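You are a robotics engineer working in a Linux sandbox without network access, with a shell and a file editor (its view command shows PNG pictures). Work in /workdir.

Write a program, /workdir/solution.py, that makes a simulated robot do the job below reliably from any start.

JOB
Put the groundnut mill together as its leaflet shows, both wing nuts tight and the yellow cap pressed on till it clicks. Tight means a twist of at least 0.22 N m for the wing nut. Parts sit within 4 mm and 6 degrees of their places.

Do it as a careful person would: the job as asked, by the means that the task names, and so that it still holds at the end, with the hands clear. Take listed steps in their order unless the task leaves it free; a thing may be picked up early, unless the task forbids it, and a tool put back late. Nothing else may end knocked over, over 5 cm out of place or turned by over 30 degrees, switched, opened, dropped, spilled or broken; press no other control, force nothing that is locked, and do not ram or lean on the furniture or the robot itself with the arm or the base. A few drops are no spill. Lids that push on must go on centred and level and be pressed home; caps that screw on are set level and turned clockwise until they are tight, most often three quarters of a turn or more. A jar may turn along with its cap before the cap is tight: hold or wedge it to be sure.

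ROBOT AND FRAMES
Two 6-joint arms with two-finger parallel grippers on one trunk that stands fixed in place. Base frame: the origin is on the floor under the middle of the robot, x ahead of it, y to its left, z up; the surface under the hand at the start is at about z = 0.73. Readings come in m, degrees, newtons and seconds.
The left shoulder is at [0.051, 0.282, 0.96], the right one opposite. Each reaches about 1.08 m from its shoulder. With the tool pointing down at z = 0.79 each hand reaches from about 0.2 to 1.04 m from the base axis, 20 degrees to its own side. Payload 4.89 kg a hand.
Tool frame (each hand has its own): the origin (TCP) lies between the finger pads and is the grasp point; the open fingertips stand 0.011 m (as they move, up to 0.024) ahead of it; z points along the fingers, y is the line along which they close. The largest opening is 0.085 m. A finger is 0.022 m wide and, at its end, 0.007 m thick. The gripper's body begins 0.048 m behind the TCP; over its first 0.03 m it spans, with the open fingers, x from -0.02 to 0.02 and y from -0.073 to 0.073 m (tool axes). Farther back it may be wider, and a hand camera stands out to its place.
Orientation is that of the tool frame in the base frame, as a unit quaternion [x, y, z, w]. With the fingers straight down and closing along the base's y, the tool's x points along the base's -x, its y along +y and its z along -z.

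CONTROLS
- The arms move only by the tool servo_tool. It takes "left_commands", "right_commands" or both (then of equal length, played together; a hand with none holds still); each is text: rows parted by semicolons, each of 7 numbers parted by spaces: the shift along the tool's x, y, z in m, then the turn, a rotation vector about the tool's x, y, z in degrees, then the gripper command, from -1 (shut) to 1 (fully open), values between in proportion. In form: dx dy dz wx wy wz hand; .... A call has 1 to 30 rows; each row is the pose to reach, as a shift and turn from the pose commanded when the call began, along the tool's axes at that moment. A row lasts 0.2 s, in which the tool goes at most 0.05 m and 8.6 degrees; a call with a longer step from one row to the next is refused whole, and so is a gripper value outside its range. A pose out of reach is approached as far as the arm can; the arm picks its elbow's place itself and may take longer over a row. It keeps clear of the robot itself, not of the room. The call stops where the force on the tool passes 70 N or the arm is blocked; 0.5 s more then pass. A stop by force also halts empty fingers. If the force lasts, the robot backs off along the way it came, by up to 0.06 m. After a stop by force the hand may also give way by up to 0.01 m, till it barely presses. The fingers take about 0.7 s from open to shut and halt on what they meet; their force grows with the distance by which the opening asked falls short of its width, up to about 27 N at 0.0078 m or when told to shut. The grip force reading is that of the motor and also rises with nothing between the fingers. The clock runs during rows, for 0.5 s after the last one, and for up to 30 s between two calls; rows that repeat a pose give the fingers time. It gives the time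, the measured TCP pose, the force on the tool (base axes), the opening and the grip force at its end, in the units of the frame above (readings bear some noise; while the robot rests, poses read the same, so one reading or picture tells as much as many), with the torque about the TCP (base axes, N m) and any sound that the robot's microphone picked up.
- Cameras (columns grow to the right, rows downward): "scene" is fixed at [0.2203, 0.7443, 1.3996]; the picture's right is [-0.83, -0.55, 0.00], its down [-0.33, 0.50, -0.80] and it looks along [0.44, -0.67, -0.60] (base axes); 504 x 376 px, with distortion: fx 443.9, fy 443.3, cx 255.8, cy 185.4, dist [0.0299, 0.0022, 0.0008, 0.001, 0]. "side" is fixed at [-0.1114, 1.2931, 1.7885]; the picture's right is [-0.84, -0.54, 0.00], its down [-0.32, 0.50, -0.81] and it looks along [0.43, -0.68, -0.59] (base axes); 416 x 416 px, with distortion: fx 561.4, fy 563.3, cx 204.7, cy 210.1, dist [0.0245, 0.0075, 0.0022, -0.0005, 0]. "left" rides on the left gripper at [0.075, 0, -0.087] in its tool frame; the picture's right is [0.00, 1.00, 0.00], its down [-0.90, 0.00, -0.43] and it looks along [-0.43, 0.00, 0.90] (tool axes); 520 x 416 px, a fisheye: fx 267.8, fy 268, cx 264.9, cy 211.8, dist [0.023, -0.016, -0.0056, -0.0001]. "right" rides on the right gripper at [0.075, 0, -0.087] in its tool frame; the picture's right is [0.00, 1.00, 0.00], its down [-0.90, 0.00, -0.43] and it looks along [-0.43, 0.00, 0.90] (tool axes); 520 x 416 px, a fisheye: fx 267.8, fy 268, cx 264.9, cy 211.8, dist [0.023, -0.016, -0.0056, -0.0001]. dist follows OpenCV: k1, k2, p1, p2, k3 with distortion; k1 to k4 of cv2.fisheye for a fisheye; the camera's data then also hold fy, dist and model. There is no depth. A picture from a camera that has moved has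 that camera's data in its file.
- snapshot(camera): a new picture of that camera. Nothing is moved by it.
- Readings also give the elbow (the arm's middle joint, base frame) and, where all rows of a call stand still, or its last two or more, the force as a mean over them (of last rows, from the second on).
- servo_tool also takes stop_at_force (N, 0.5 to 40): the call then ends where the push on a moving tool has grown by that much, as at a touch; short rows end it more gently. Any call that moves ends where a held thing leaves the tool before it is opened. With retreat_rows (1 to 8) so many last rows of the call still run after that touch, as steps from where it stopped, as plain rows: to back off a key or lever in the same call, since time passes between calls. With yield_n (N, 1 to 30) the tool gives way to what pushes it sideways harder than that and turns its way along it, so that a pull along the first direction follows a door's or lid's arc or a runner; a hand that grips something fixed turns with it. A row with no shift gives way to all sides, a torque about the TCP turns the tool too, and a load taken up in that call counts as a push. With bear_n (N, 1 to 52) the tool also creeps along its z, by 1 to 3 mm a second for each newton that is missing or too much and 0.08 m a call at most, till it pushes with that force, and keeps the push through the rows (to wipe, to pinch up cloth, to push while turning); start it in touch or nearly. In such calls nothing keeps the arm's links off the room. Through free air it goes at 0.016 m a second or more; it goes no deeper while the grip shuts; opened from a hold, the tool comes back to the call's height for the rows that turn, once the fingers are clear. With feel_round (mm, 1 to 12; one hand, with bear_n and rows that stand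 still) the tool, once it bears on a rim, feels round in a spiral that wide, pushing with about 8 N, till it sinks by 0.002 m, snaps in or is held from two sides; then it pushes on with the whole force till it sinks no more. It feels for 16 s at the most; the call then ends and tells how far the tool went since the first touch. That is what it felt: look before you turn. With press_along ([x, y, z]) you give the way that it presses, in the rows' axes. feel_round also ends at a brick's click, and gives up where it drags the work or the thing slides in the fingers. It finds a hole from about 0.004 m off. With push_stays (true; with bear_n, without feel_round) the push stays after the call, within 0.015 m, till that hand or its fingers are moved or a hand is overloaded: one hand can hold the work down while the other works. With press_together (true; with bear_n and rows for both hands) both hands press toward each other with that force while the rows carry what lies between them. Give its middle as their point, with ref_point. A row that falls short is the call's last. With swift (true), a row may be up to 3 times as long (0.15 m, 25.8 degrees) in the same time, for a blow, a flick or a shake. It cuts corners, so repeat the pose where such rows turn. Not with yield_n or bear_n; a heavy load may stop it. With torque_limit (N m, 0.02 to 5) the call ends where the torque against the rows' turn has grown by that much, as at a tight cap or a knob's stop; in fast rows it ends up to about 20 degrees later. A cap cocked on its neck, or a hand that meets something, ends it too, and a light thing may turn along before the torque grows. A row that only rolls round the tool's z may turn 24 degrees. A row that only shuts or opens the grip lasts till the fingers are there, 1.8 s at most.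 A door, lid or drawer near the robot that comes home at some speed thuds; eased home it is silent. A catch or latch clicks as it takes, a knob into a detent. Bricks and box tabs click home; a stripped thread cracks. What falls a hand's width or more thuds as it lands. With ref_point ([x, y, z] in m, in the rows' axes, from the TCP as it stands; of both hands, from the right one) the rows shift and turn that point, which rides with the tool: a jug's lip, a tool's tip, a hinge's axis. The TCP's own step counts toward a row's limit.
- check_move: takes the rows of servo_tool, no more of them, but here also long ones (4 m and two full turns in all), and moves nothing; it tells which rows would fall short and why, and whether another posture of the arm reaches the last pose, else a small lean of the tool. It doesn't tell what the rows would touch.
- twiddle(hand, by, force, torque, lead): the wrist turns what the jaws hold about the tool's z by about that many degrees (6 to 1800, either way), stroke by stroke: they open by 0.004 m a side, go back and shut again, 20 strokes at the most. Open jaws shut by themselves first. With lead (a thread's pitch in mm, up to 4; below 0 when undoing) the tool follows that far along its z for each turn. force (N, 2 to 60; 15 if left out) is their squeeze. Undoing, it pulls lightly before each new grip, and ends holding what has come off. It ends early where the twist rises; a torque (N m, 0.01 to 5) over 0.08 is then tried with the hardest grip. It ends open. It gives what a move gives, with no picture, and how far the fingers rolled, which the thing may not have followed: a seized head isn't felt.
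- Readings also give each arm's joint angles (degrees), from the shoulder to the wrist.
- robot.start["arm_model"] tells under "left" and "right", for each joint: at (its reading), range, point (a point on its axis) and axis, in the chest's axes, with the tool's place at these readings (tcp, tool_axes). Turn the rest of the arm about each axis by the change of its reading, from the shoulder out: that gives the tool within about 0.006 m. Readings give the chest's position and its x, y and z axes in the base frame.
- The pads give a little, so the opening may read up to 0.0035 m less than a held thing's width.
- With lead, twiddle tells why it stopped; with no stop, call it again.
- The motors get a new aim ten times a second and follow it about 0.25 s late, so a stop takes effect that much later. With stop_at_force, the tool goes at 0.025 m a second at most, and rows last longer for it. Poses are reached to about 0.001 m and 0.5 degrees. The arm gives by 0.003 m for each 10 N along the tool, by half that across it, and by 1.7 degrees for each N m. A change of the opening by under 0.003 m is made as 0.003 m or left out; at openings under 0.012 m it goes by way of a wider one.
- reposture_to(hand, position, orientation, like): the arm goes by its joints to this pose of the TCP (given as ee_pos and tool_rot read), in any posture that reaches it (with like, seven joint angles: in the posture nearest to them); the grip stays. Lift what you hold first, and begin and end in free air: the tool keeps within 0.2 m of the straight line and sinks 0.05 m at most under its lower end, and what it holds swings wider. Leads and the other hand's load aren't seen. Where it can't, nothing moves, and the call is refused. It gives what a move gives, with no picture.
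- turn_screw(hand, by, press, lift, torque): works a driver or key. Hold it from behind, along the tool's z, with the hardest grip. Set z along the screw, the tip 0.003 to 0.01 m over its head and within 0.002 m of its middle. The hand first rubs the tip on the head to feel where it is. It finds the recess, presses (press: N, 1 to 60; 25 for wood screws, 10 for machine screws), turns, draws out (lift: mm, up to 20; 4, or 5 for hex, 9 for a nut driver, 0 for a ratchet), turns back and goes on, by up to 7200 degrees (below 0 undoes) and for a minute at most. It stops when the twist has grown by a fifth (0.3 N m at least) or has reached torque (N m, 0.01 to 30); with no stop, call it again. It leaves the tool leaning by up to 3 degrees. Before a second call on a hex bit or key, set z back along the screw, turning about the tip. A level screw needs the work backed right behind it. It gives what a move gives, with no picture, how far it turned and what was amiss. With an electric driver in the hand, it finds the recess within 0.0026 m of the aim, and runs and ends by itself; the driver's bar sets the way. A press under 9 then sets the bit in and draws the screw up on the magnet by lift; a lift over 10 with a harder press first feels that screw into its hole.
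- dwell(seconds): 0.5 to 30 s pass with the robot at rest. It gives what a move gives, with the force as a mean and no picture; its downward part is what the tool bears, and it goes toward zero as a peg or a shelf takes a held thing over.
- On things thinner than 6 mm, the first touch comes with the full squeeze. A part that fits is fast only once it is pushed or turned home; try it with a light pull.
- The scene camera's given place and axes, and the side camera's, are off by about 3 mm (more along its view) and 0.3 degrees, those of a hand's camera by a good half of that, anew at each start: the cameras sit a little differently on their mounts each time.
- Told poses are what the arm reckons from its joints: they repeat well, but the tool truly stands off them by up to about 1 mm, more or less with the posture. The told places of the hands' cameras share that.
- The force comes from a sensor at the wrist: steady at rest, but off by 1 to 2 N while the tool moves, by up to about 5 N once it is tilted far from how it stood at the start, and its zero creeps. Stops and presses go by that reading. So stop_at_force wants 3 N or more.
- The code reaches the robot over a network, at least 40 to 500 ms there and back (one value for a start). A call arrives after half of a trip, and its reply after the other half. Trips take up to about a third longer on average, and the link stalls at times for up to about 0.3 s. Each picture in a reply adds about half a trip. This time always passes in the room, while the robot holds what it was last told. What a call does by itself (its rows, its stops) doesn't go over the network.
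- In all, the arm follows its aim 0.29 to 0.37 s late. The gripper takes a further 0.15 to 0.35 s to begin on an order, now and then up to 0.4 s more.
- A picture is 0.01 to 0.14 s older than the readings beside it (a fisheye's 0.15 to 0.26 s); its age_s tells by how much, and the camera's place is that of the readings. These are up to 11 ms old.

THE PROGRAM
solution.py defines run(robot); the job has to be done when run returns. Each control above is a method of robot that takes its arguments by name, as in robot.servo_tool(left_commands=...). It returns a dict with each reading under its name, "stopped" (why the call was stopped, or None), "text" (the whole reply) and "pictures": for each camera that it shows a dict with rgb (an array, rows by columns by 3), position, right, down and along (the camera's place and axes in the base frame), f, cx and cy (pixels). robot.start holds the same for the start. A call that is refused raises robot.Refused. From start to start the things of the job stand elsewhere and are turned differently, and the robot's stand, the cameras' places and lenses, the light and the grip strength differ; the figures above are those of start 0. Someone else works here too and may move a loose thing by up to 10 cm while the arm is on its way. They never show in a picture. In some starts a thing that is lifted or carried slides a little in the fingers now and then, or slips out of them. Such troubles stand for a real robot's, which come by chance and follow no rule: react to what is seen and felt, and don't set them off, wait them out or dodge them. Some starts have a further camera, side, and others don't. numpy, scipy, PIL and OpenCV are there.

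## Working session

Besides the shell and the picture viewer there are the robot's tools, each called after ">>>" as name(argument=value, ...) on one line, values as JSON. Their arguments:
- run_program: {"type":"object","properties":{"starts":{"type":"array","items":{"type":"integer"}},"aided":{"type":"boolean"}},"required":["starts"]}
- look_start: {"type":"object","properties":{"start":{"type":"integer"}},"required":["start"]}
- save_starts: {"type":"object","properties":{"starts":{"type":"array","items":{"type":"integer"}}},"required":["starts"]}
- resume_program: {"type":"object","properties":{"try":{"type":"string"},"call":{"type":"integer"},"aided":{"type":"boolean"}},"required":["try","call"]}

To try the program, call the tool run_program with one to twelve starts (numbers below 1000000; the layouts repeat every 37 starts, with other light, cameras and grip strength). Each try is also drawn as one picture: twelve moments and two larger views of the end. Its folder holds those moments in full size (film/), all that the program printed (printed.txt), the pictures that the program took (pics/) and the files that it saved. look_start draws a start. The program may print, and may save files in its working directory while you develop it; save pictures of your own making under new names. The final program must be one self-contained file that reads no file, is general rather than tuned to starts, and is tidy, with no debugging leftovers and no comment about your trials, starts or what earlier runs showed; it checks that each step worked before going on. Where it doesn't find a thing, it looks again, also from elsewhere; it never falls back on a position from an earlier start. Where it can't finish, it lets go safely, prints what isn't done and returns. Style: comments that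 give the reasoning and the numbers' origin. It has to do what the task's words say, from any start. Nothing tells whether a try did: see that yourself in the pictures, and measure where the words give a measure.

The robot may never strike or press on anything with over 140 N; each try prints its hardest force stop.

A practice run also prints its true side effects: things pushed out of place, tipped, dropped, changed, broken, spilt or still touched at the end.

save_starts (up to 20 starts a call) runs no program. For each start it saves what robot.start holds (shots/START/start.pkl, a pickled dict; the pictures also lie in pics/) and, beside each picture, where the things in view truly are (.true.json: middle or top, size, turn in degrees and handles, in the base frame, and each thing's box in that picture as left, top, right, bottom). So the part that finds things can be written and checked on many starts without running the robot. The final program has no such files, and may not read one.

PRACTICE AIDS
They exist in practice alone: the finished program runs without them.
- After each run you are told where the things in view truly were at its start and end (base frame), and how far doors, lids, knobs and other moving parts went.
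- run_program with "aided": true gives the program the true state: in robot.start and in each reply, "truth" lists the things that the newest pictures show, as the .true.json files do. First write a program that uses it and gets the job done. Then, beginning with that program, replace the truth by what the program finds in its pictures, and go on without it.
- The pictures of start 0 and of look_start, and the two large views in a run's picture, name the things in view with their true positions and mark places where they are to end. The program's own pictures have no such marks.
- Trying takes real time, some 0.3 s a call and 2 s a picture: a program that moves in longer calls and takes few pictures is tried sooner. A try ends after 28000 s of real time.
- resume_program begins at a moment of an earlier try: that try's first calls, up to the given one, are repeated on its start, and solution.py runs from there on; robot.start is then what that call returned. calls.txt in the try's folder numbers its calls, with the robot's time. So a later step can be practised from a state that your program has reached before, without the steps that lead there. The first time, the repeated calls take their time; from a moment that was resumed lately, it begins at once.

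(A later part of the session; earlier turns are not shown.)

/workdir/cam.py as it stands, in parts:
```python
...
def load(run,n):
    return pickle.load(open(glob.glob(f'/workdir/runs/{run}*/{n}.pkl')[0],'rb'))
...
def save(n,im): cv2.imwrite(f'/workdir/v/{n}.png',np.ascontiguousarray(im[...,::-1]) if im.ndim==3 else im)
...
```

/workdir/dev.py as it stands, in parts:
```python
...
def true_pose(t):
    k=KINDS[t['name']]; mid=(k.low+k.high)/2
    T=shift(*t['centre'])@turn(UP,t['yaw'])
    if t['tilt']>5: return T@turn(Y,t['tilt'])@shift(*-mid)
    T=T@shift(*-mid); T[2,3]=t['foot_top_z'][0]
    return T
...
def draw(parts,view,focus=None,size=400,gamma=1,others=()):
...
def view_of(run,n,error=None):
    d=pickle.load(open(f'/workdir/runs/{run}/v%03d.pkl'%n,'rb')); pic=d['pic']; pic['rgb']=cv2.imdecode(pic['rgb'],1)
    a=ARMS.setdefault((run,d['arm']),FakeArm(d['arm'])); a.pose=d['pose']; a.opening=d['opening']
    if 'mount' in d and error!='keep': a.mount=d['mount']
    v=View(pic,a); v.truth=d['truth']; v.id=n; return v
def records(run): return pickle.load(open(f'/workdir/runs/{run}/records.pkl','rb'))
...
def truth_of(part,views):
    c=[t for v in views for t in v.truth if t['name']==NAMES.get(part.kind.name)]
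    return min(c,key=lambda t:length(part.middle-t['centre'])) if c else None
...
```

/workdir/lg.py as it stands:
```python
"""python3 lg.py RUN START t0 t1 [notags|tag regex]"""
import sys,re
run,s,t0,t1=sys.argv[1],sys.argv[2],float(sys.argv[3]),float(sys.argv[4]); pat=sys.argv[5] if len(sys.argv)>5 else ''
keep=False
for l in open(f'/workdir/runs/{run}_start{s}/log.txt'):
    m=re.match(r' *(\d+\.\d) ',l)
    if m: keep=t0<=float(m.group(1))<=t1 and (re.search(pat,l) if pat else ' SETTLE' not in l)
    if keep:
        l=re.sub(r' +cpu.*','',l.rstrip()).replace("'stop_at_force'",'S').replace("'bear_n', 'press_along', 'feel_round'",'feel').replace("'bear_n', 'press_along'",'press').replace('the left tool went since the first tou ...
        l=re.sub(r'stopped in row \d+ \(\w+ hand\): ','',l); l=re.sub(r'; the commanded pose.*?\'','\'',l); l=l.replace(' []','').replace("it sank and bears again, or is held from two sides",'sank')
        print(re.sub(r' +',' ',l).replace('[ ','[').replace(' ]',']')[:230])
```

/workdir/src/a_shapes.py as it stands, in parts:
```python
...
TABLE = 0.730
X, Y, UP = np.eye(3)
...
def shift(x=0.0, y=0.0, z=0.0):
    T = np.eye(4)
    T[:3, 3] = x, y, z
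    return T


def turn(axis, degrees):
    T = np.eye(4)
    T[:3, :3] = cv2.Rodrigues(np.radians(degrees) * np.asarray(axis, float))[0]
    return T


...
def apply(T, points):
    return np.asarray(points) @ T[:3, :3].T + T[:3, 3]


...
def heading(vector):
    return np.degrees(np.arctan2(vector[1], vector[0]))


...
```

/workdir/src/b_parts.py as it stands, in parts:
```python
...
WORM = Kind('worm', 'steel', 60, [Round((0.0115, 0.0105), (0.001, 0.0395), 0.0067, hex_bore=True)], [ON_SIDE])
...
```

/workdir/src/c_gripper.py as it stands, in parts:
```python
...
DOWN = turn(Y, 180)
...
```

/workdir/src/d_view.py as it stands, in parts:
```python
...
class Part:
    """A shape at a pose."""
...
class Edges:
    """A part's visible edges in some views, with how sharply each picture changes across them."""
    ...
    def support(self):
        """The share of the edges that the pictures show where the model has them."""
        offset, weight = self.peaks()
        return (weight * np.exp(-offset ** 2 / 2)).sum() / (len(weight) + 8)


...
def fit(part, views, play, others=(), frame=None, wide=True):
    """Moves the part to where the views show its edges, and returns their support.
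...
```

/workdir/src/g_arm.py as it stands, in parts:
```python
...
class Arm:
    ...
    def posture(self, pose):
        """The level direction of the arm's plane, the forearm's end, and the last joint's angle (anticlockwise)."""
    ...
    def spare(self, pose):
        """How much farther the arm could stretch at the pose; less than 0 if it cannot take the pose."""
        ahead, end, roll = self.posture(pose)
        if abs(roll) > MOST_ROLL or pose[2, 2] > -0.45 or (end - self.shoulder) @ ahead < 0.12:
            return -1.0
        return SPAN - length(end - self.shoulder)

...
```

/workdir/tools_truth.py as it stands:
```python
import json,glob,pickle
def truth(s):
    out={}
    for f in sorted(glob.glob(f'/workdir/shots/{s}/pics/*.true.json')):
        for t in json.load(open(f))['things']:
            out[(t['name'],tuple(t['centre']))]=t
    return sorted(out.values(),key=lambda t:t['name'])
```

View /workdir/v/plan.png

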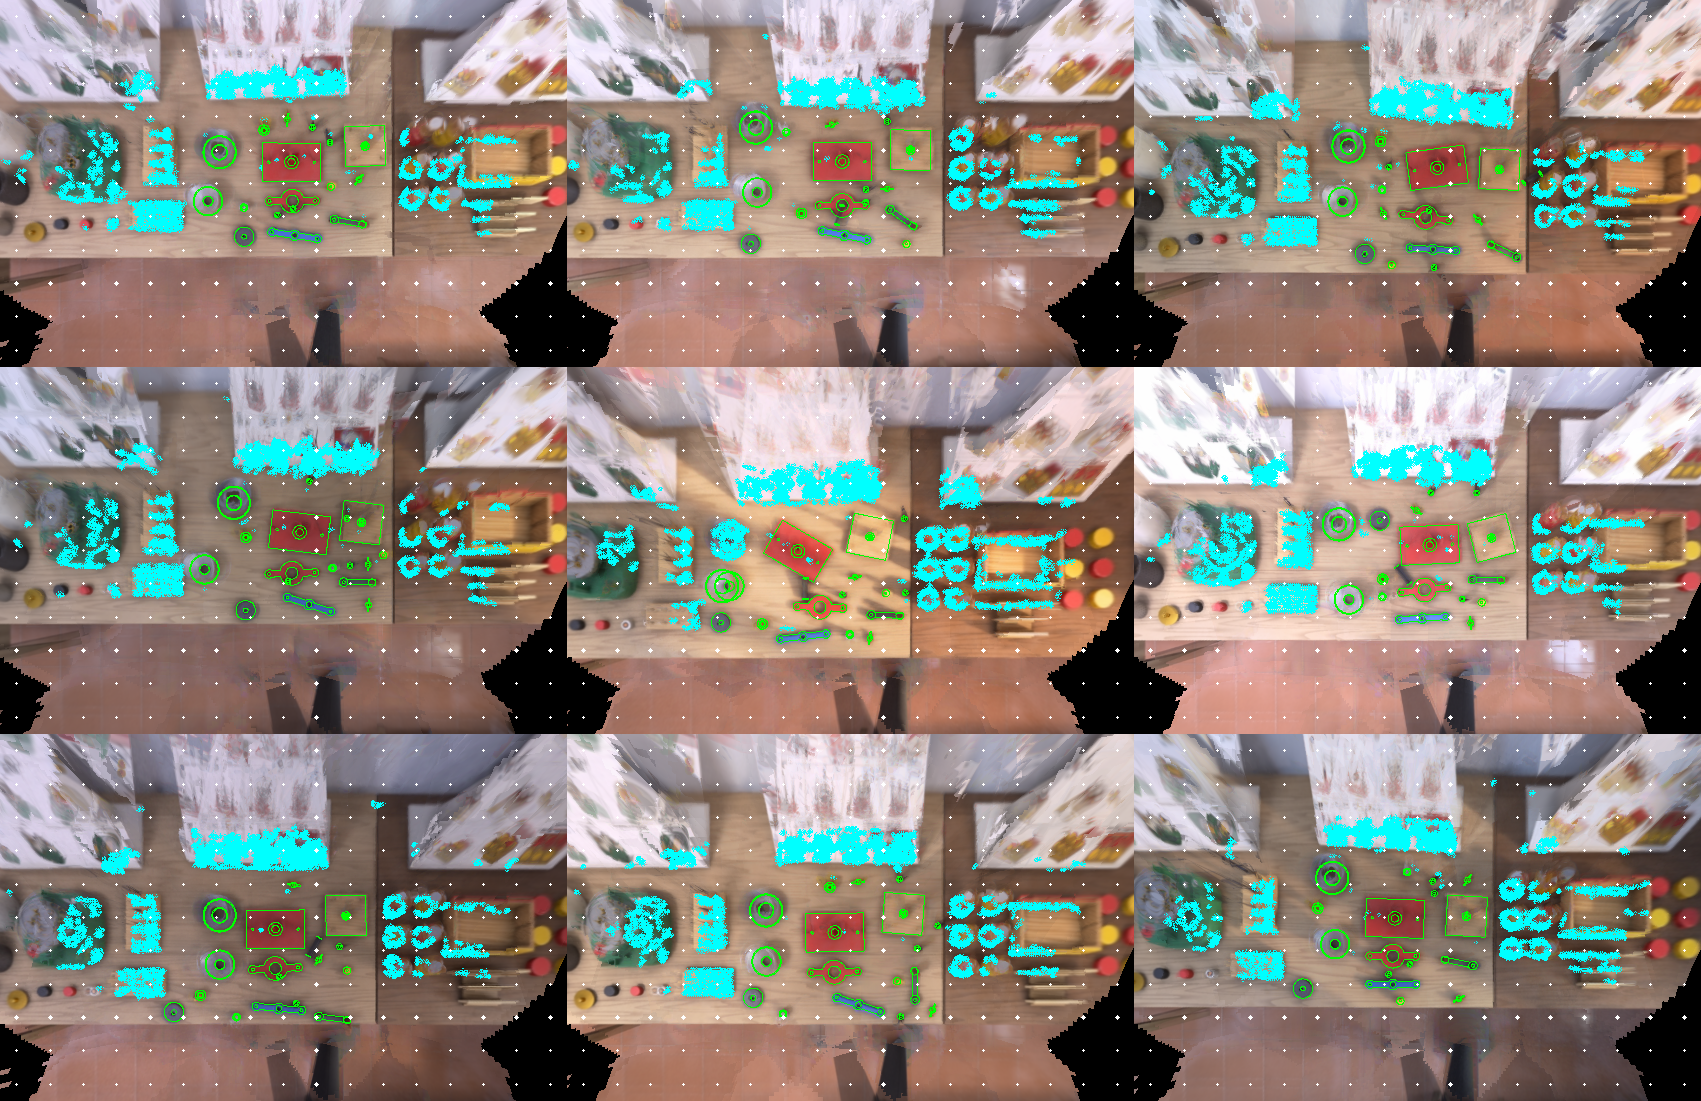

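```bash
cd /workdir; cat t_lay.py | head -50; ls shots | wc -l
```

```text
import numpy as np,pickle
from tools_truth import truth
np.set_printoptions(precision=3,suppress=True,linewidth=200)
S=np.array([[0.06,0.42],[0.06,-0.42]])
d=lambda p: np.linalg.norm(S-np.array(p)[:2],axis=1).min()
for s in range(37):
    T=truth(s); T=list(T.values()) if isinstance(T,dict) else T
    b=[t for t in T if t['name']=='mill base']
    msg=''
    if b:
        b=b[0]; u=np.array([np.cos(np.radians(b['yaw'])),np.sin(np.radians(b['yaw']))]); c=np.array(b['centre'][:2])
        msg='base %s yaw %d d %.3f posts %.3f %.3f'%(c,b['yaw'],d(c),d(c+0.068*u),d(c-0.068*u))
    print(s,msg,[(t['name'].split()[-1],round(float(d(t['centre'])),2)) for t in T if d(t['centre'])>0.905])
st=pickle.load(open('shots/5/start.pkl','rb'))
for k,v in st['arm_model']['left'].items(): print(k,v)
print(st['chest position'])
37
```

```bash
cd /workdir; cat > t_reach.py <<'EOF'
from dev import *
from tools_truth import truth
class R: pass
for s in range(37):
    r=R(); r.start=pickle.load(open(f'shots/{s}/start.pkl','rb'))
    arms=[Arm(r,'left'),Arm(r,'right')]
    T=truth(s); T=list(T.values()) if isinstance(T,dict) else T
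    b=[t for t in T if t['name']=='mill base'][0]
    B=shift(*b['centre'][:2],TABLE)@turn(UP,b['yaw'])
    def sp(p,pitch=0):
        out=[]
        for a in arms:
            f=heading(a.posture(shift(*p)@DOWN)[0])
            out.append(a.spare(shift(*p)@turn(UP,f)@turn(Y,-pitch)@DOWN))
        return max(out)*1000
    P=apply(B,[(-0.068,0,0.19),(0.068,0,0.19)]); Q=apply(B,[(-0.068,0,0.228),(0.068,0,0.228)]); S=apply(B,(0,0,0.26))
    if min(sp(q) for q in [*Q,S])<25:
        print(s,B[:2,3].round(3),round(b['yaw']),arms[0].shoulder.round(3),'nut',[round(sp(p)) for p in P],'pass',[round(sp(p)) for p in Q],'top',round(sp(S)),'| nut at 3,6,10 deg',[min(round(sp(p,a)) for p in P) for a in (3,6,10)])
EOF
python3 t_reach.py; python3 - <<'EOF'
import pickle
st=pickle.load(open('/workdir/shots/7/start.pkl','rb'))
for k,v in st['arm_model']['left'].items(): print(k,v)
EOF
```

```text
6 [0.855 0.003] -95 [0.06 0.42 0.96] nut [19, 28] pass [9, 17] top -24 | nut at 3,6,10 deg [33, 46, 64]
7 [0.865 0.075] -90 [0.06 0.42 0.96] nut [41, -11] pass [30, -21] top -4 | nut at 3,6,10 deg [2, 16, 33]
8 [0.865 0.125] -90 [0.06 0.42 0.96] nut [56, 10] pass [45, 0] top 14 | nut at 3,6,10 deg [24, 37, 55]
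13 [0.835 0.137] 9 [0.06 0.42 0.96] nut [124, 8] pass [112, -2] top 45 | nut at 3,6,10 deg [22, 35, 53]
14 [0.835 0.013] -86 [0.06 0.42 0.96] nut [51, 32] pass [40, 21] top -3 | nut at 3,6,10 deg [45, 59, 76]
16 [0.848 0.042] -82 [0.06 0.42 0.96] nut [54, 4] pass [43, -7] top -2 | nut at 3,6,10 deg [17, 30, 48]
20 [0.855 0.052] -97 [0.06 0.42 0.96] nut [35, 8] pass [24, -2] top -4 | nut at 3,6,10 deg [22, 35, 53]
25 [0.817 0.064] -87 [0.06 0.42 0.96] nut [85, 26] pass [73, 15] top 34 | nut at 3,6,10 deg [40, 53, 70]
26 [0.847 0.09 ] -87 [0.06 0.42 0.96] nut [66, 8] pass [55, -2] top 18 | nut at 3,6,10 deg [22, 35, 53]
29 [0.84  0.019] 72 [0.06 0.42 0.96] nut [46, 24] pass [35, 14] top -5 | nut at 3,6,10 deg [38, 51, 69]
33 [0.878 0.117] -90 [0.06 0.42 0.96] nut [41, -5] pass [31, -15] top 0 | nut at 3,6,10 deg [9, 22, 40]
34 [0.86  0.148] -6 [0.06 0.42 0.96] nut [112, -18] pass [100, -28] top 26 | nut at 3,6,10 deg [-4, 9, 26]
35 [0.827 0.158] 123 [0.06 0.42 0.96] nut [28, 132] pass [17, 120] top 59 | nut at 3,6,10 deg [41, 55, 72]
at [6.15, -3.22, 0.0, 100.97, 97.7, 90.0, 6.15]
range [[-170.0, 170.0], [-95.0, 112.0], [0.0, 0.0], [2.0, 164.0], [-66.0, 273.0], [-170.0, 170.0], [-175.0, 175.0]]
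point [[0.06, 0.42, 0.0], [0.0452, 0.2828, 0.0], [0.0452, 0.2828, 0.0], [0.0355, 0.4156, 0.4243], [0.4217, 0.374, 0.3715], [0.4081, 0.2477, 0.3715], [0.5074, 0.237, 0.2714]]
axis [[0.0, 0.0, -1.0], [0.1071, 0.9942, 0.0], [0.0, 0.0, 0.0], [0.1071, 0.9942, 0.0], [-0.1071, -0.9942, 0.0], [0.9942, -0.1071, -0.0007], [0.0007, 0.0, 1.0]]
slides [False, False, False, False, False, False, False]
tcp [0.5073, 0.237, 0.1294]
tool_axes [[-1.0, -0.0001, 0.0007], [-0.0001, 1.0, 0.0], [-0.0007, 0.0, -1.0]]
```

```bash
cd /workdir; python3 lg.py 025 1 0 900 'PLAN|RETRY|FOUND|HOVER|TOPPLED|SEATED' | cut -c1-170 | head -75
```

```text
 69.0 FOUND
 base [0.7978 0.2573 0.8235] lean 0 ERR [-1.2 -0.7 0.5] yaw 0.8 tilt 0/0.0
 plate [0.6297 0.1916 0.736] lean 0 ERR [-1.3 -0.4 0.] yaw -0.2 tilt 0/0.0
 bridge [0.5422 0.2416 0.736] lean 0 ERR [-1.8 -0.4 0.] yaw 0.2 tilt 0/0.0
 pan [0.693 0.4848 0.747] lean 0 ERR [-137. 17.8 0.] tilt 0/0.0
 hopper [0.693 0.4634 0.76] lean 0 ERR [-2. -1.6 0.] tilt 0/0.0
 burr [0.5844 0.4881 0.7375] lean 0 ERR [-1.6 -1.9 0.5] yaw -22.2 tilt 0/0.0
 crank [0.6058 -0.0035 0.759] lean 0 ERR [-2.2 -0.5 0.] yaw -0.8 tilt 0/0.0
 worm [0.5482 0.1021 0.75] lean 0 ERR [-0.8 -1.9 0.] yaw 13.1 tilt 0/0.0
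 spindle [0.8413 0.0415 0.8427] lean 0 ERR [-0.7 -1.5 -0.2] yaw -11.0 tilt 0/0.0
 bush [0.5796 0.3643 0.748] lean 0 ERR [-2.4 -0.7 0.] tilt 0/0.0
 cap [0.672 -0.0061 0.739] lean 0
 wing nut [0.5373 0.0418 0.7388] lean 0 ERR [-1.7 -1.2 -0.2] yaw -0.9 tilt 0/0.0
 wing nut [0.72 0.0867 0.7388] lean 0 ERR [-2. -1.3 -0.2] yaw -2.1 tilt 0/0.0
 spacer [0.6671 0.125 0.762] lean 0 ERR [0.1 -1. 0.] tilt 0/0.0
 spacer [0.8953 -0.0616 0.762] lean 0 ERR [-0.7 -0.6 0.] tilt 0/0.0
 spacer [0.6857 0.2344 0.7469] lean 75 ERR [-0.3 -0.6 0.9] tilt 77/75.5
 spacer [0.6732 -0.0641 0.762] lean 0 ERR [-0.8 -1.1 0.] tilt 0/0.0
 holder [0.8413 0.0415 0.7525] lean 0
 69.0 PLAN bush [0.5796 0.3643 0.748] left cost 0.7/0.7 tilt 0->0 roll 36->32 rise 0.000 goal [0.7978 0.2573 0.749]
 100.0 PLAN bush [0.5796 0.3643 0.748] left cost 0.0/0.0 tilt 0->0 roll 111->106 rise 0.000 goal [0.7987 0.2576 0.749]
 107.7 HOVER bush [0.5806 0.3643 0.748] sup 0.42 moved [1.1 -0. 0.] rot [0. 0. 0.] ERR [-1.4 -0.7 0.] tilt 0/0.0 [23]
 151.3 SEATED bush [0.7992 0.2578 0.7618] sup 0.51 moved [0.6 0.3 -5.2] rot [0. 0. 0.] ERR [-0.8 -0.2 -5.2] tilt 0/0.0 colour 0.7692 [26, 27]
 151.3 PLAN hopper [0.693 0.4634 0.76] left cost 2.0/6.5 tilt 30->30 roll -9->-4 rise 0.000 goal [0.585 0.38 0.73]
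 159.7 HOVER hopper [0.6944 0.464 0.76] sup 0.54 moved [1.5 0.7 0.] rot [0. 0. 0.] ERR [-0.6 -1. 0.] tilt 0/0.0 [28]
 178.4 PLAN pan [0.693 0.4848 0.747] left cost 0.0/0.0 tilt 0->0 roll 27->31 rise 0.000 goal [0.7986 0.2575 0.744]
 183.7 HOVER pan [0.693 0.4848 0.747] sup 0.03 moved [0. 0. 0.] rot [0. 0. 0.] ERR [-137. 17.8 0.] tilt 0/0.0 [30]
 183.7 RETRY why the pan is not where it was
 249.1 FOUND
 base [0.7978 0.2575 0.8235] lean 0 ERR [-1.2 -0.5 0.5] yaw 0.5 tilt 0/0.0
 bush [0.7985 0.257 0.767] lean 0 ERR [-1.5 -1. 0.] tilt 0/0.0
 plate [0.6299 0.1916 0.736] lean 0 ERR [-1.1 -0.4 0.] yaw -0.2 tilt 0/0.0
 bridge [0.5424 0.2417 0.736] lean 0 ERR [-1.6 -0.3 0.] yaw 0.2 tilt 0/0.0
 pan [0.8278 0.4652 0.747] lean 0 ERR [-2.2 -1.8 0.] tilt 0/0.0
 hopper [0.5832 0.3833 0.76] lean 0 ERR [-0.8 -0.7 0.] tilt 0/0.0
 burr [0.5851 0.488 0.7375] lean 0 ERR [-0.9 -2. 0.5] yaw -21.9 tilt 0/0.0
 crank [0.6058 -0.0034 0.759] lean 0 ERR [-2.2 -0.4 0.] yaw -0.5 tilt 0/0.0
 worm [0.5475 0.1019 0.75] lean 0 ERR [-1.5 -2.1 0.] yaw 14.8 tilt 0/0.0
 spindle [0.8413 0.0421 0.8427] lean 0 ERR [-0.7 -0.9 -0.2] yaw -9.5 tilt 0/0.0
 cap [0.672 -0.0061 0.739] lean 0
 wing nut [0.5373 0.0414 0.7388] lean 0 ERR [-1.7 -1.6 -0.2] yaw -1.2 tilt 0/0.0
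 wing nut [0.7195 0.0867 0.7388] lean 0 ERR [-2.5 -1.3 -0.2] yaw 2.2 tilt 0/0.0
 spacer [0.6675 0.1257 0.762] lean 0 ERR [0.5 -0.3 0.] tilt 0/0.0
 spacer [0.8961 -0.0619 0.762] lean 0 ERR [0.1 -0.9 0.] tilt 0/0.0
 spacer [0.6855 0.2345 0.7458] lean 77 ERR [-0.5 -0.5 -0.2] tilt 77/76.9
 spacer [0.6725 -0.0643 0.762] lean 0 ERR [-1.5 -1.3 0.] tilt 0/0.0
 holder [0.8413 0.0421 0.7525] lean 0
 249.1 PLAN pan [0.8278 0.4652 0.747] left cost 0.7/0.8 tilt 0->0 roll 107->92 rise 0.000 goal [0.7978 0.2575 0.744]
 275.8 PLAN pan [0.8278 0.4652 0.747] left cost 0.0/0.1 tilt 0->0 roll -58->-89 rise 0.000 goal [0.7989 0.2575 0.744]
 284.4 HOVER pan [0.827 0.4675 0.747] sup 0.32 moved [-0.9 2.3 0.] rot [0. 0. 0.] ERR [-3. 0.5 0.] tilt 0/0.0 [53]
 335.3 SEATED pan [0.7986 0.2574 0.7574] sup 0.58 moved [-0.1 -0.7 -3.6] rot [0. 0. 0.] ERR [-0.4 -0.6 -3.6] tilt 0/0.0 colour 0.7403 [56, 57]
 335.3 PLAN spindle [0.8413 0.0421 0.8427] left cost 0.2/0.2 tilt 0->0 roll -65->-89 rise 0.000 goal [0.7991 0.2577 0.751]
 343.3 HOVER spindle [0.841 0.0431 0.8427] sup 0.45 moved [-0.3 1. 0.] rot [0. 0. 1.6] ERR [-1. 0.1 -0.2] yaw -7.9 tilt 0/0.0 [58]
 381.8 SEATED spindle [0.7993 0.2578 0.8493] sup 0.40 moved [-0. 0.4 -2.4] rot [0. 0. 2.6] ERR [-0.7 -0.2 -2.7] yaw 4.4 tilt 0/0.0 colour 0.4556 [61, 62]
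 381.8 PLAN burr [0.5851 0.488 0.7375] left cost 2.0/5.6 tilt 30->30 roll 52->27 rise 0.057 goal [0.7994 0.257 0.791]
 390.9 HOVER burr [0.5861 0.4887 0.7375] sup 0.37 moved [1. 0.7 0.] rot [0. 0. 19.7] ERR [0.1 -1.3 0.5] yaw -2.2 tilt 0/0.0 [63]
 390.9 PLAN burr [0.5861 0.4887 0.7375] left cost 2.0/5.6 tilt 30->30 roll 20->27 rise 0.057 goal [0.7994 0.257 0.791]
 394.0 HOVER burr [0.5857 0.4889 0.7375] sup 0.43 moved [-0.4 0.2 0.] rot [0. 0. 1.4] ERR [-0.3 -1.1 0.5] yaw -0.8 tilt 0/0.0 [64]
 438.0 SEATED burr [0.7991 0.2571 0.7953] sup 0.26 moved [0. 0.1 -3.2] rot [0. 0. -1.] ERR [-0.9 -0.9 -2.7] yaw 1.1 tilt 0/0.0 colour 0.9266 [67, 68]
 438.0 PLAN worm [0.5475 0.1019 0.75] left cost 0.0/0.6 tilt 0->0 roll 20->3 rise 0.054 goal [0.7991 0.257 0.806]
 446.4 HOVER worm [0.5474 0.1044 0.75] sup 0.35 moved [-0.1 2.4 0.] rot [0. 0. -17.4] ERR [-1.6 0.4 0.] yaw -2.6 tilt 0/0.0 [69]
 446.4 PLAN worm [0.5474 0.1044 0.75] left cost 0.0/0.5 tilt 0->0 roll -118->-117 rise 0.054 goal [0.7991 0.257 0.806]
 452.1 HOVER worm [0.548 0.1043 0.75] sup 0.45 moved [0.6 -0.1 0.] rot [0. 0. 2.1] ERR [-1. 0.3 0.] yaw -0.5 tilt 0/0.0 [70]
 497.8 SEATED worm [0.7986 0.2592 0.8268] sup 0.37 moved [-0.5 2.1 0.8] rot [0. 0. -1.2] ERR [-1.4 1.2 0.8] yaw 1.0 tilt 0/0.0 colour 0.7668 [73, 74]
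 506.2 TOPPLED spacer [0.6859 0.2349 0.7433] sup 0.46 moved [0.4 0.4 -2.5] rot [0. 0.7 0.1] ERR [-0.1 -0.1 -2.7] tilt 77/77.6 [75, 76]
 506.2 PLAN spacer [0.6859 0.2349 0.7433] left cost 3.8/7.8 tilt 45->57 roll 4->-76 rise 0.000 goal [0.7635 0.2 0.744]
 513.5 HOVER spacer [0.6867 0.2349 0.7433] sup 0.35 moved [0.8 0. 0.] rot [-0. 0. -0.7] ERR [0.7 -0.1 -2.7] tilt 77/77.6 [77]
 522.1 RETRY why a move was refused (row 3 steps farther than a row can; nothing moved)
 597.1 FOUND
 base [0.7979 0.2572 0.8235] lean 0 ERR [-1.1 -0.8 0.5] yaw 0.4 tilt 0/0.0
 bush [0.7983 0.2567 0.767] lean 0 ERR [-1.7 -1.3 0.] tilt 0/0.0
 pan [0.7979 0.2572 0.761] lean 0 ERR [-1.1 -0.8 0.] tilt 0/0.0
 spindle [0.7982 0.2563 0.8518] lean 0 ERR [-1.8 -1.7 -0.2] yaw 2.9 tilt 0/0.0
 burr [0.7984 0.2563 0.7985] lean 0 ERR [-1.6 -1.7 0.5] yaw 4.2 tilt 0/0.0
 worm [0.798 0.2569 0.826] lean 0 ERR [-2. -1.1 0.] yaw 2.5 tilt 0/0.0
```

```bash
cd /workdir; python3 lg.py 025 15 0 900 'PLAN|RETRY|HOVER|TOPPLED|SEATED|LOAD|AXIS|LOWERED' | cut -c1-170 | head -48
```

```text
 68.0 PLAN bush [0.5662 0.3489 0.748] left cost 0.7/0.7 tilt 0->0 roll 53->58 rise 0.000 goal [0.7648 0.124 0.749]
 98.2 PLAN bush [0.5662 0.3489 0.748] left cost 0.0/0.0 tilt 0->0 roll -37->-33 rise 0.000 goal [0.7647 0.1246 0.749]
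 106.0 HOVER bush [0.5653 0.3496 0.748] sup 0.39 moved [-1. 0.7 0.] rot [0. 0. 0.] ERR [-0.7 -0.4 0.] tilt 0/0.0 [23]
 124.7 LOAD bush [0.7645 0.1249 0.8002] sup 0.36 moved [0.1 -0.1 0.] rot [-0.1 0.4 0.] ERR [-0.5 -0.1 -0.8] tilt 0/0.5 why 0.36/0.36 [25]
 128.5 LOWERED foot 0.0421 through 0.022
 136.9 LOWERED foot 0.0186 through 0.022
 148.4 AXIS bush [0.7644 0.1255 0.767] sup 0.47 moved [0. 0.6 0.] rot [0. 0. 0.] ERR [-0.6 0.5 0.] tilt 0/0.0 [26, 27]
 148.4 SEATED bush [0.7643 0.1248 0.7633] sup 0.55 moved [-0. -0.1 -3.7] rot [0. 0. 0.] ERR [-0.7 -0.2 -3.7] tilt 0/0.0 colour 0.7864 [26, 27]
 148.4 PLAN pan [0.8063 0.2914 0.747] left cost 0.0/0.0 tilt 0->0 roll -45->-47 rise 0.000 goal [0.7643 0.1249 0.744]
 156.8 HOVER pan [0.8057 0.2918 0.747] sup 0.36 moved [-0.6 0.4 0.] rot [0. 0. 0.] ERR [-1.3 -0.2 0.] tilt 0/0.0 [28]
 178.5 LOAD pan [0.7644 0.1254 0.8106] sup 0.40 moved [-0. 0.1 0.] rot [0.1 -0.1 0.] ERR [-0.6 0.4 -0.4] tilt 0/0.4 why 0.40/0.40 [30]
 189.9 LOWERED foot 0.014 through 0.017
 201.3 SEATED pan [0.7647 0.1238 0.7587] sup 0.66 moved [-0.2 -0.6 -2.3] rot [0. 0. 0.] ERR [-0.3 -0.2 -2.3] tilt 0/0.0 colour 0.7213 [31, 32]
 201.3 PLAN spindle [0.8048 -0.0875 0.8427] left cost 1.0/2.0 tilt 15->15 roll -66->-50 rise 0.000 goal [0.765 0.1251 0.751]
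 209.0 HOVER spindle [0.8055 -0.0863 0.8427] sup 0.23 moved [0.7 1.2 0.] rot [0. 0. 20.8] ERR [-0.5 0.7 -0.2] yaw -7.5 tilt 0/0.0 [33]
 209.0 PLAN spindle [0.8055 -0.0863 0.8427] left cost 1.0/2.0 tilt 15->15 roll 19->13 rise 0.000 goal [0.765 0.1251 0.751]
 212.9 HOVER spindle [0.8047 -0.0869 0.8427] sup 0.32 moved [-0.8 -0.6 0.] rot [0. 0. 1.] ERR [-1.3 0.1 -0.2] yaw -6.6 tilt 0/0.0 [34]
 231.7 LOAD spindle [0.7657 0.1253 0.8933] sup 0.35 moved [0.1 -0.3 0.8] rot [0.3 0.2 0.] ERR [-1.3 -0.7 4.3] yaw -0.1 tilt 0/0.4 why 0.35/0.39 [36]
 241.1 LOWERED foot 0.0254 through 0.024
 242.4 LOWERED foot 0.0254 through 0.035
 254.0 AXIS spindle [0.7648 0.1251 0.8518] sup 0.38 moved [0.1 0.2 0.] rot [0. 0. -0.3] ERR [-0.2 -0.9 -0.2] yaw -0.7 tilt 0/0.0 [37, 38]
 254.0 SEATED spindle [0.7648 0.1251 0.8502] sup 0.37 moved [0.1 0.2 -1.5] rot [0. 0. 0.4] ERR [-0.2 -0.9 -1.8] yaw -0.1 tilt 0/0.0 colour 0.4202 [37, 38]
 254.0 PLAN burr [0.5165 0.4286 0.7375] left cost 2.0/5.6 tilt 30->30 roll -94->-100 rise 0.057 goal [0.7648 0.1251 0.791]
 263.1 HOVER burr [0.5168 0.429 0.7375] sup 0.45 moved [0.3 0.4 0.] rot [0. 0. -2.3] ERR [-0.2 -0. 0.5] yaw 8.5 tilt 0/0.0 [39]
 280.1 LOAD burr [0.7649 0.1252 0.967] sup 0.34 moved [-0.7 -0.1 0.7] rot [0. 0. -0.] ERR [-0.1 0.2 -1.] yaw 8.3 tilt 0/0.3 why 0.34/0.34 [41]
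 286.9 LOWERED foot 0.1918 through 0.1211
 314.4 LOWERED foot 0.1176 through 0.1211
 324.7 AXIS spindle [0.7649 0.1261 0.8518] sup 0.29 moved [0. 0.6 0.] rot [0. 0. 1.7] ERR [-0.1 1.1 -0.2] yaw 0.1 tilt 0/0.0 [42, 43]
 324.7 SEATED burr [0.7648 0.1254 0.7961] sup 0.31 moved [-0.1 -0.7 -2.4] rot [0. 0. 1.2] ERR [-0.2 0.4 -1.9] yaw -3.8 tilt 0/0.0 colour 0.953 [42, 43]
 324.7 PLAN worm [0.501 0.2406 0.75] left cost 0.0/0.6 tilt 0->0 roll 9->-16 rise 0.054 goal [0.7649 0.1261 0.806]
 333.4 HOVER worm [0.5041 0.2398 0.75] sup 0.42 moved [3.2 -0.8 0.] rot [0. 0. -16.1] ERR [2.1 -2.2 0.] yaw -10.0 tilt 0/0.0 [44]
 333.4 PLAN worm [0.5041 0.2398 0.75] left cost 0.0/0.6 tilt 0->0 roll -7->-16 rise 0.054 goal [0.7649 0.1261 0.806]
 336.0 HOVER worm [0.5028 0.2392 0.75] sup 0.40 moved [-1.3 -0.6 0.] rot [0. 0. -20.6] ERR [0.8 -2.8 0.] yaw 29.4 tilt 0/0.0 [45]
 336.0 PLAN worm [0.5028 0.2392 0.75] left cost 0.0/0.6 tilt 0->0 roll -28->-16 rise 0.054 goal [0.7649 0.1261 0.806]
 338.6 HOVER worm [0.5021 0.2385 0.75] sup 0.40 moved [-0.7 -0.7 0.] rot [0. 0. -3.6] ERR [0.1 -3.5 0.] yaw 25.8 tilt 0/0.0 [46]
 338.6 PLAN worm [0.5021 0.2385 0.75] left cost 0.0/0.6 tilt 0->0 roll -31->-16 rise 0.054 goal [0.7649 0.1261 0.806]
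 340.7 HOVER worm [0.5015 0.2386 0.75] sup 0.42 moved [-0.6 0. 0.] rot [0. 0. -21.2] ERR [-0.5 -3.4 0.] yaw 4.6 tilt 0/0.0 [47]
 340.7 PLAN worm [0.5015 0.2386 0.75] left cost 0.0/0.6 tilt 0->0 roll -52->-76 rise 0.054 goal [0.7649 0.1261 0.806]
 343.3 HOVER worm [0.5008 0.2381 0.75] sup 0.39 moved [-0.6 -0.5 0.] rot [0. 0. -22.] ERR [-1.2 -3.9 0.] yaw -17.4 tilt 0/0.0 [48]
 343.3 RETRY why the worm cannot be made out
 406.9 PLAN worm [0.5017 0.2431 0.75] left cost 0.7/1.3 tilt 0->0 roll -82->-106 rise 0.054 goal [0.7659 0.1251 0.806]
 432.7 AXIS spindle [0.7648 0.126 0.8518] sup 0.26 moved [0.1 -0. 0.] rot [0. 0. 2.2] ERR [-0.2 1. -0.2] yaw 2.2 tilt 0/0.0 [69, 70]
 432.7 PLAN worm [0.5017 0.2431 0.75] left cost 0.0/0.6 tilt 0->0 roll 98->76 rise 0.054 goal [0.7648 0.126 0.806]
 441.0 HOVER worm [0.5017 0.2422 0.75] sup 0.43 moved [-0. -0.9 0.] rot [0. 0. -8.2] ERR [-0.3 0.2 0.] yaw -2.8 tilt 0/0.0 [71]
 441.0 PLAN worm [0.5017 0.2422 0.75] left cost 0.0/0.6 tilt 0->0 roll -60->-74 rise 0.054 goal [0.7648 0.126 0.806]
 447.2 HOVER worm [0.5015 0.2423 0.75] sup 0.43 moved [-0.2 0.2 0.] rot [0. 0. 3.2] ERR [-0.5 0.3 0.] yaw 0.4 tilt 0/0.0 [72]
 462.3 LOAD worm [0.7655 0.1252 0.9801] sup 0.47 moved [-0.6 0. 0.9] rot [0.1 0.1 0.] ERR [-0.5 -0.8 -0.9] yaw 0.1 tilt 0/0.2 why 0.47/0.50 [74]
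 473.3 LOWERED foot 0.1299 through 0.1334
```

```bash
cd /workdir; python3 lg.py 025 15 470 1300 'PLAN|RETRY|HOVER|TOPPLED|SEATED|LOAD|AXIS|LOWERED' | cut -c1-170 | head -50
```

```text
 473.3 LOWERED foot 0.1299 through 0.1334
 483.1 AXIS spindle [0.7644 0.126 0.8518] sup 0.30 moved [-0.4 0.3 0.] rot [0. 0. 11.3] ERR [-0.6 -0. -0.2] yaw 12.6 tilt 0/0.0 [75, 76]
 483.1 SEATED worm [0.765 0.1259 0.8267] sup 0.40 moved [0.5 -0. 0.7] rot [0. 0. -3.2] ERR [-0. 0.9 0.7] yaw 11.3 tilt 0/0.0 colour 0.7982 [75, 76]
 483.1 PLAN spacer [0.6227 0.1125 0.774] left cost 0.0/0.6 tilt 0->0 roll 47->47 rise 0.059 goal [0.7641 0.0563 0.744]
 490.7 HOVER spacer [0.6212 0.1118 0.774] sup 0.36 moved [-1.5 -0.7 0.] rot [0. 0. 0.] ERR [-0.8 -0.2 0.] tilt 0/0.0 [77]
 508.6 LOAD spacer [0.7641 0.0569 0.9565] sup 0.45 moved [-0.8 0. 1.] rot [0.1 0. 0.] ERR [0.1 -0.1 -1.5] tilt 0/0.3 why 0.45/0.47 [79]
 517.2 LOWERED foot 0.1134 through 0.0757
 521.1 LOWERED foot 0.0738 through 0.0757
 531.9 AXIS spindle [0.7648 0.1259 0.8518] sup 0.38 moved [0.3 -0.2 0.] rot [0. 0. -11.8] ERR [-0.2 -0.1 -0.2] yaw 0.6 tilt 0/0.0 [80, 81]
 531.9 SEATED spacer [0.7643 0.0571 0.7749] sup 0.39 moved [0.2 0.6 -1.1] rot [0. 0. 0.] ERR [-0.7 0.1 -1.1] tilt 0/0.0 colour 0.6445 [80, 81]
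 531.9 PLAN spacer [0.543 0.0622 0.762] left cost 0.0/0.6 tilt 0->0 roll 54->52 rise 0.059 goal [0.7651 0.1925 0.744]
 541.4 HOVER spacer [0.5426 0.0614 0.762] sup 0.47 moved [-0.4 -0.8 0.] rot [0. 0. 0.] ERR [-0.4 -0.6 0.] tilt 0/0.0 [82]
 558.0 LOAD spacer [0.7654 0.1928 0.9558] sup 0.53 moved [-0.5 0.2 0.8] rot [-0.1 0.2 -0.] ERR [-0.6 -1.2 -1.2] tilt 0/0.5 why 0.53/0.53 [84]
 563.1 LOWERED foot 0.1651 through 0.0757
 571.1 LOWERED foot 0.0724 through 0.0757
 581.7 AXIS spindle [0.7648 0.1259 0.8518] sup 0.41 moved [-0. -0. 0.] rot [0. 0. 0.6] ERR [-0.2 -0.1 -0.2] yaw 1.4 tilt 0/0.0 [85, 86]
 581.7 SEATED spacer [0.7657 0.1918 0.7747] sup 0.40 moved [0.8 -0.7 -1.3] rot [0. 0. -0.] ERR [0.7 -1.2 -1.3] tilt 0/0.0 colour 0.6407 [85, 86]
 581.7 PLAN plate [0.6471 0.1238 0.736] left cost 2.8/6.3 tilt 30->30 roll -75->-82 rise 0.047 goal [0.7647 0.1245 0.808]
 588.5 HOVER plate [0.6469 0.1244 0.736] sup 0.46 moved [-0.3 0.6 0.] rot [0. 0. 0.2] ERR [-0.1 0.4 0.] yaw -0.3 tilt 0/0.0 [87]
 607.3 LOAD plate [0.7657 0.1238 0.9645] sup 0.44 moved [-1.8 0.2 2.] rot [-0.4 -0.6 -5.2] ERR [-0.3 -0.2 0.5] yaw -0.1 tilt 2/3.3 why 0.30/0.44 [89]
 616.3 LOWERED foot 0.1615 through 0.128
 620.0 LOWERED foot 0.1247 through 0.128
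 630.4 AXIS spindle [0.7647 0.1261 0.8518] sup 0.32 moved [-0.1 0. 0.] rot [0. 0. -0.1] ERR [-0.3 0.1 -0.2] yaw 1.2 tilt 0/0.0 [90, 91]
 630.4 SEATED plate [0.764 0.1247 0.8112] sup 0.43 moved [-0.6 -0. -2.8] rot [0. 0. -0.2] ERR [-1. -0.3 -2.8] yaw -0.6 tilt 0/0.0 colour 0.8046 [90, 91]
 630.4 PLAN hopper [0.6584 0.2907 0.76] left cost 3.0/6.0 tilt 45->45 roll 52->53 rise 0.000 goal [0.7647 0.1247 0.811]
 638.1 HOVER hopper [0.6589 0.2915 0.76] sup 0.67 moved [0.5 0.8 0.] rot [0. 0. 0.] ERR [-0.1 0.5 0.] tilt 0/0.0 [92]
 657.4 LOAD hopper [0.7643 0.125 0.9908] sup 0.64 moved [0.3 0.1 -0.4] rot [-0.5 -0.2 0.] ERR [0.3 -2. -2.2] tilt 4/0.5 why 0.64/0.67 [94]
 674.0 LOWERED foot 0.1143 through 0.084
 692.7 LOWERED foot 0.1102 through 0.084
 712.5 LOWERED foot 0.0787 through 0.084
 723.1 AXIS spindle [0.7652 0.1258 0.8518] sup 0.38 moved [0.2 -0. 0.] rot [0. 0. 5.1] ERR [0.2 0.8 -0.2] yaw -0.9 tilt 0/0.0 [95, 96]
 723.1 SEATED hopper [0.7657 0.1237 0.8392] sup 0.78 moved [0.7 -0.7 -1.8] rot [0. 0. 0.] ERR [-0.3 -0.3 -1.8] tilt 0/0.0 colour 0.7344 [95, 96]
 730.7 TOPPLED spacer [0.7096 0.0073 0.7349] sup 0.49 moved [-2.1 -1.2 2.1] rot [3.4 6.2 6.2] ERR [-1.4 0.3 -4.1] tilt 90/87.2 [97, 98]
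 730.7 PLAN spacer [0.7096 0.0073 0.7349] right cost 5.7/9.5 tilt 38->55 roll -37->16 rise 0.000 goal [0.7643 0.0564 0.82]
 751.9 AXIS spindle [0.7657 0.1242 0.8518] sup 0.50 moved [0.2 -1.6 0.] rot [0. 0. 0.] ERR [0.7 -0.8 -0.2] yaw -0.9 tilt 0/0.0 [99, 100]
 751.9 PLAN spacer [0.7096 0.0073 0.7349] right cost 5.0/8.8 tilt 38->55 roll -37->16 rise 0.000 goal [0.7645 0.0564 0.82]
 758.9 HOVER spacer [0.7092 0.0069 0.7349] sup 0.35 moved [-0.3 -0.4 0.] rot [-0. -0. -0.4] ERR [-1.8 -0.1 -4.1] tilt 90/87.2 [101]
 775.8 LOAD spacer [0.7642 0.055 0.9575] sup 0.56 moved [-0.1 0.1 -1.4] rot [-0.2 0.3 0.] ERR [2.2 2. -0.5] tilt 177/0.1 why 0.56/0.58 [103]
 783.5 LOWERED foot 0.1848 through 0.093
 797.6 LOWERED foot 0.0906 through 0.093
 809.7 AXIS spindle [0.7659 0.1238 0.8518] sup 0.44 moved [0.4 -0.4 0.] rot [0. 0. 0.1] ERR [0.9 -1.2 -0.2] yaw -0.7 tilt 0/0.0 [104, 105]
 809.7 SEATED spacer [0.7647 0.057 0.8509] sup 0.37 moved [0.2 0.6 -1.1] rot [0. 0. 0.] ERR [-0.3 -1. -2.1] tilt 180/0.0 colour 0.7362 [104, 105]
 809.7 PLAN spacer [0.7123 -0.0682 0.762] left cost 0.7/0.7 tilt 0->0 roll 87->82 rise 0.000 goal [0.7657 0.1924 0.82]
 830.5 AXIS spindle [0.7649 0.1246 0.8518] sup 0.37 moved [-1. 0.7 0.] rot [0. 0. 5.2] ERR [-0.1 -0.4 -0.2] yaw 4.6 tilt 0/0.0 [106, 107]
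 830.5 PLAN spacer [0.7123 -0.0682 0.762] left cost 0.0/0.0 tilt 0->0 roll 87->82 rise 0.000 goal [0.7654 0.1926 0.82]
 838.0 HOVER spacer [0.713 -0.0674 0.762] sup 0.37 moved [0.6 0.8 0.] rot [0. 0. 0.] ERR [-0. -0.4 0.] tilt 0/0.0 [108]
 854.2 LOAD spacer [0.7657 0.1925 0.9565] sup 0.54 moved [-0.7 0.1 0.8] rot [-0. 0.1 -0.] ERR [0.7 0.5 -1.5] tilt 1/0.3 why 0.54/0.55 [110]
 864.2 LOWERED foot 0.1032 through 0.093
 866.3 LOWERED foot 0.0898 through 0.093
 876.7 AXIS spindle [0.7649 0.1248 0.8518] sup 0.37 moved [-0.2 0.2 0.] rot [0. 0. -4.4] ERR [-0.1 -0.2 -0.2] yaw 0.2 tilt 0/0.0 [111, 112]
```

```bash
cd /workdir; python3 lg.py 025 1 513 523 | cut -c1-200; grep -n "refused" runs/025_start1/calls.txt | head -3 | cut -c1-900
```

```text
 513.5 . 255 l 6 [0.6748 0.2357 0.797] roll 3.3 tilt 45.0 w 0.0324 F [-0.7, 2.1, 0.8] tw 0.03
 513.5 HOVER spacer [0.6867 0.2349 0.7433] sup 0.35 moved [0.8 0. 0.] rot [-0. 0. -0.7] ERR [0.7 -0.1 -2.7] tilt 77/77.6 [77]
 515.7 . 257 l 6 [0.6756 0.2353 0.7969] roll 3.2 tilt 45.2 w 0.0324 F [-0.8, 1.8, 0.4] tw 0.03
 518.4 . 258 l 10 [0.6755 0.2353 0.7579] roll 3.2 tilt 45.2 w 0.0324 F [-0.5, 1.9, 0.3] tw 0.02 [S]
 520.4 . 259 l 4 [0.6755 0.2352 0.7579] roll 3.2 tilt 45.2 w 0.0179 F [-0.4, 2.2, 0.3] tw 0.02
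 520.4 GRIPPED spacer [0.6867 0.235 0.7433] sup 0.24 moved [0.9 0.3 1.2] rot [-0.1 0.6 0.] ERR [0.7 0. -2.7] tilt 77/102.4 [78]
 522.1 . 261 l 4 [0.6755 0.2351 0.7841] roll 3.2 tilt 45.2 w 0.0179 F [-0.7, 2.2, -0.4] tw 0.04
 522.1 RETRY why a move was refused (row 3 steps farther than a row can; nothing moved)
```

```bash
cd /workdir; python3 lg.py 025 15 877 1300 'PLAN|RETRY|HOVER|TOPPLED|SEATED|LOAD|AXIS|LOWERED|limit|blocked|thud' | cut -c1-200 | head -40
```

```text
 887.7 HOVER bridge [0.5271 0.1141 0.736] sup 0.38 moved [-0.6 0.1 0.] rot [0. 0. -0.] ERR [-0.9 -0.9 0.] yaw -0.2 tilt 0/0.0 [113]
 902.8 LOAD bridge [0.7646 0.1242 0.9669] sup 0.38 moved [0.3 0.8 -0.4] rot [1.3 -3.2 -0.3] ERR [-0.4 -0.8 -0.1] yaw 0.4 tilt 0/3.5 why 0.32/0.38 [115]
 911.9 LOWERED foot 0.1796 through 0.158
 919.9 LOWERED foot 0.1739 through 0.158
 930.3 LOWERED foot 0.1736 through 0.158
 940.9 LOWERED foot 0.1738 through 0.158
 947.4 LOWERED foot 0.1736 through 0.167
 952.2 LOAD bridge [0.7647 0.1237 0.9659] sup 0.23 moved [0.7 0.7 1.4] rot [-0.4 2. 1.8] ERR [-1.3 -1.3 45.9] yaw -2.4 tilt 0/2.2 why 0.11/0.23 [116]
 959.2 LOWERED foot 0.2295 through 0.158
 974.6 LOWERED foot 0.2004 through 0.158
 991.1 LOWERED foot 0.2014 through 0.158
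1009.9 LOWERED foot 0.203 through 0.158
1022.5 LOWERED foot 0.201 through 0.167
1027.0 LOAD bridge [0.7646 0.1261 0.9678] sup 0.24 moved [-1.7 1.1 -0.9] rot [-1.8 -1.8 0.3] ERR [-2.4 1.1 46.8] yaw 1.1 tilt 2/2.6 why 0.15/0.24 [117]
1033.3 LOWERED foot 0.2133 through 0.158
1043.5 LOWERED foot 0.2031 through 0.158
1054.8 LOWERED foot 0.2051 through 0.158
1068.6 LOWERED foot 0.2049 through 0.158
1078.7 LOWERED foot 0.2035 through 0.167
1078.7 RETRY why the bridge does not go in
1082.3 . 485 l 23 [0.707 0.1232 0.9834] roll 103.2 tilt 8.1 w 0.0108 F [8.8, 0.7, -7.8] tw 0.06 ['the force on the tool passed its limit at 86 N (the readings are from after the stop)']
1082.3 RETRY why the left arm met something
1083.6 . 486 l 21 [0.7155 0.123 0.9819] roll 103.4 tilt 12.6 w 0.0092 F [7.5, 0.7, -5.9] tw 0.07 ['the force on the tool passed its limit at 80 N (the readings are from after the stop)']
1083.6 RETRY why the left arm met something
1085.0 . 487 l 21 [0.7213 0.123 0.981] roll 103.6 tilt 14.1 w 0.0092 F [5.2, 0.4, -1.6] tw -0.00 ['the force on the tool passed its limit at 88 N (the readings are from after the stop)']
1085.0 RETRY why the left arm met something
1086.3 . 488 l 21 [0.7253 0.1232 0.9807] roll 103.7 tilt 15.5 w 0.0096 F [5.4, 0.1, 0.9] tw -0.02 ['the force on the tool passed its limit at 80 N (the readings are from after the stop)']
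1086.3 RETRY why the left arm met something
1087.9 . 489 l 21 [0.7077 0.1233 0.9811] roll 103.7 tilt 17.2 w 0.0092 F [4.1, -1.3, 1.9] tw -0.02 ['the force on the tool passed its limit at 80 N (the readings are from after the stop)']
1087.9 RETRY why the left arm met something
1089.2 . 490 l 20 [0.7104 0.123 0.9579] roll 103.8 tilt 19.1 w 0.0137 F [5.0, -3.5, -10.2] tw -0.02 ['the force on the tool passed its limit at 94 N (the readings are from after the stop)']
```

```bash
cd /workdir; cat > t_w.py <<'EOF'
from dev import *
run='025_start15'
R=[r for r in records(run) if r['tag']=='hover' and r['part'][0]=='worm']
ims=[]
for r in R[:5]:
    v=view_of(run,r['views'][0]); p=Part(WORM,r['part'][1]); t=truth_of(p,[v]); q=Part(WORM,true_pose(t))
    a=draw([p],v,size=300); b=draw([q],v,size=300)
    print(Edges(p,[v]).support(),Edges(q,[v]).support(), fit(q,[v],(0.002,0.002,0,0,0,5)),q.middle-t['centre'])
    ims.append(np.vstack([a,b]))
save('w',np.hstack(ims))
EOF
python3 t_w.py
```

```text
0.3176147950131224 0.39240706017323784 0.44642227688400987 [-0.0006  0.0003  0.0002]
0.3146497609103402 0.34173100505699305 0.39364501289508536 [ 0.0026 -0.0024  0.0002]
0.28395579482292777 0.3260432849273045 0.385402137776447 [-0.0019 -0.0007  0.0002]
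0.30600423469810467 0.3553034692820837 0.38305597999534113 [-0.0018 -0.0009  0.0002]
0.31365549930097025 0.38464257220348425 0.3767983233465338 [-0.0017 -0.0008  0.0002]
```

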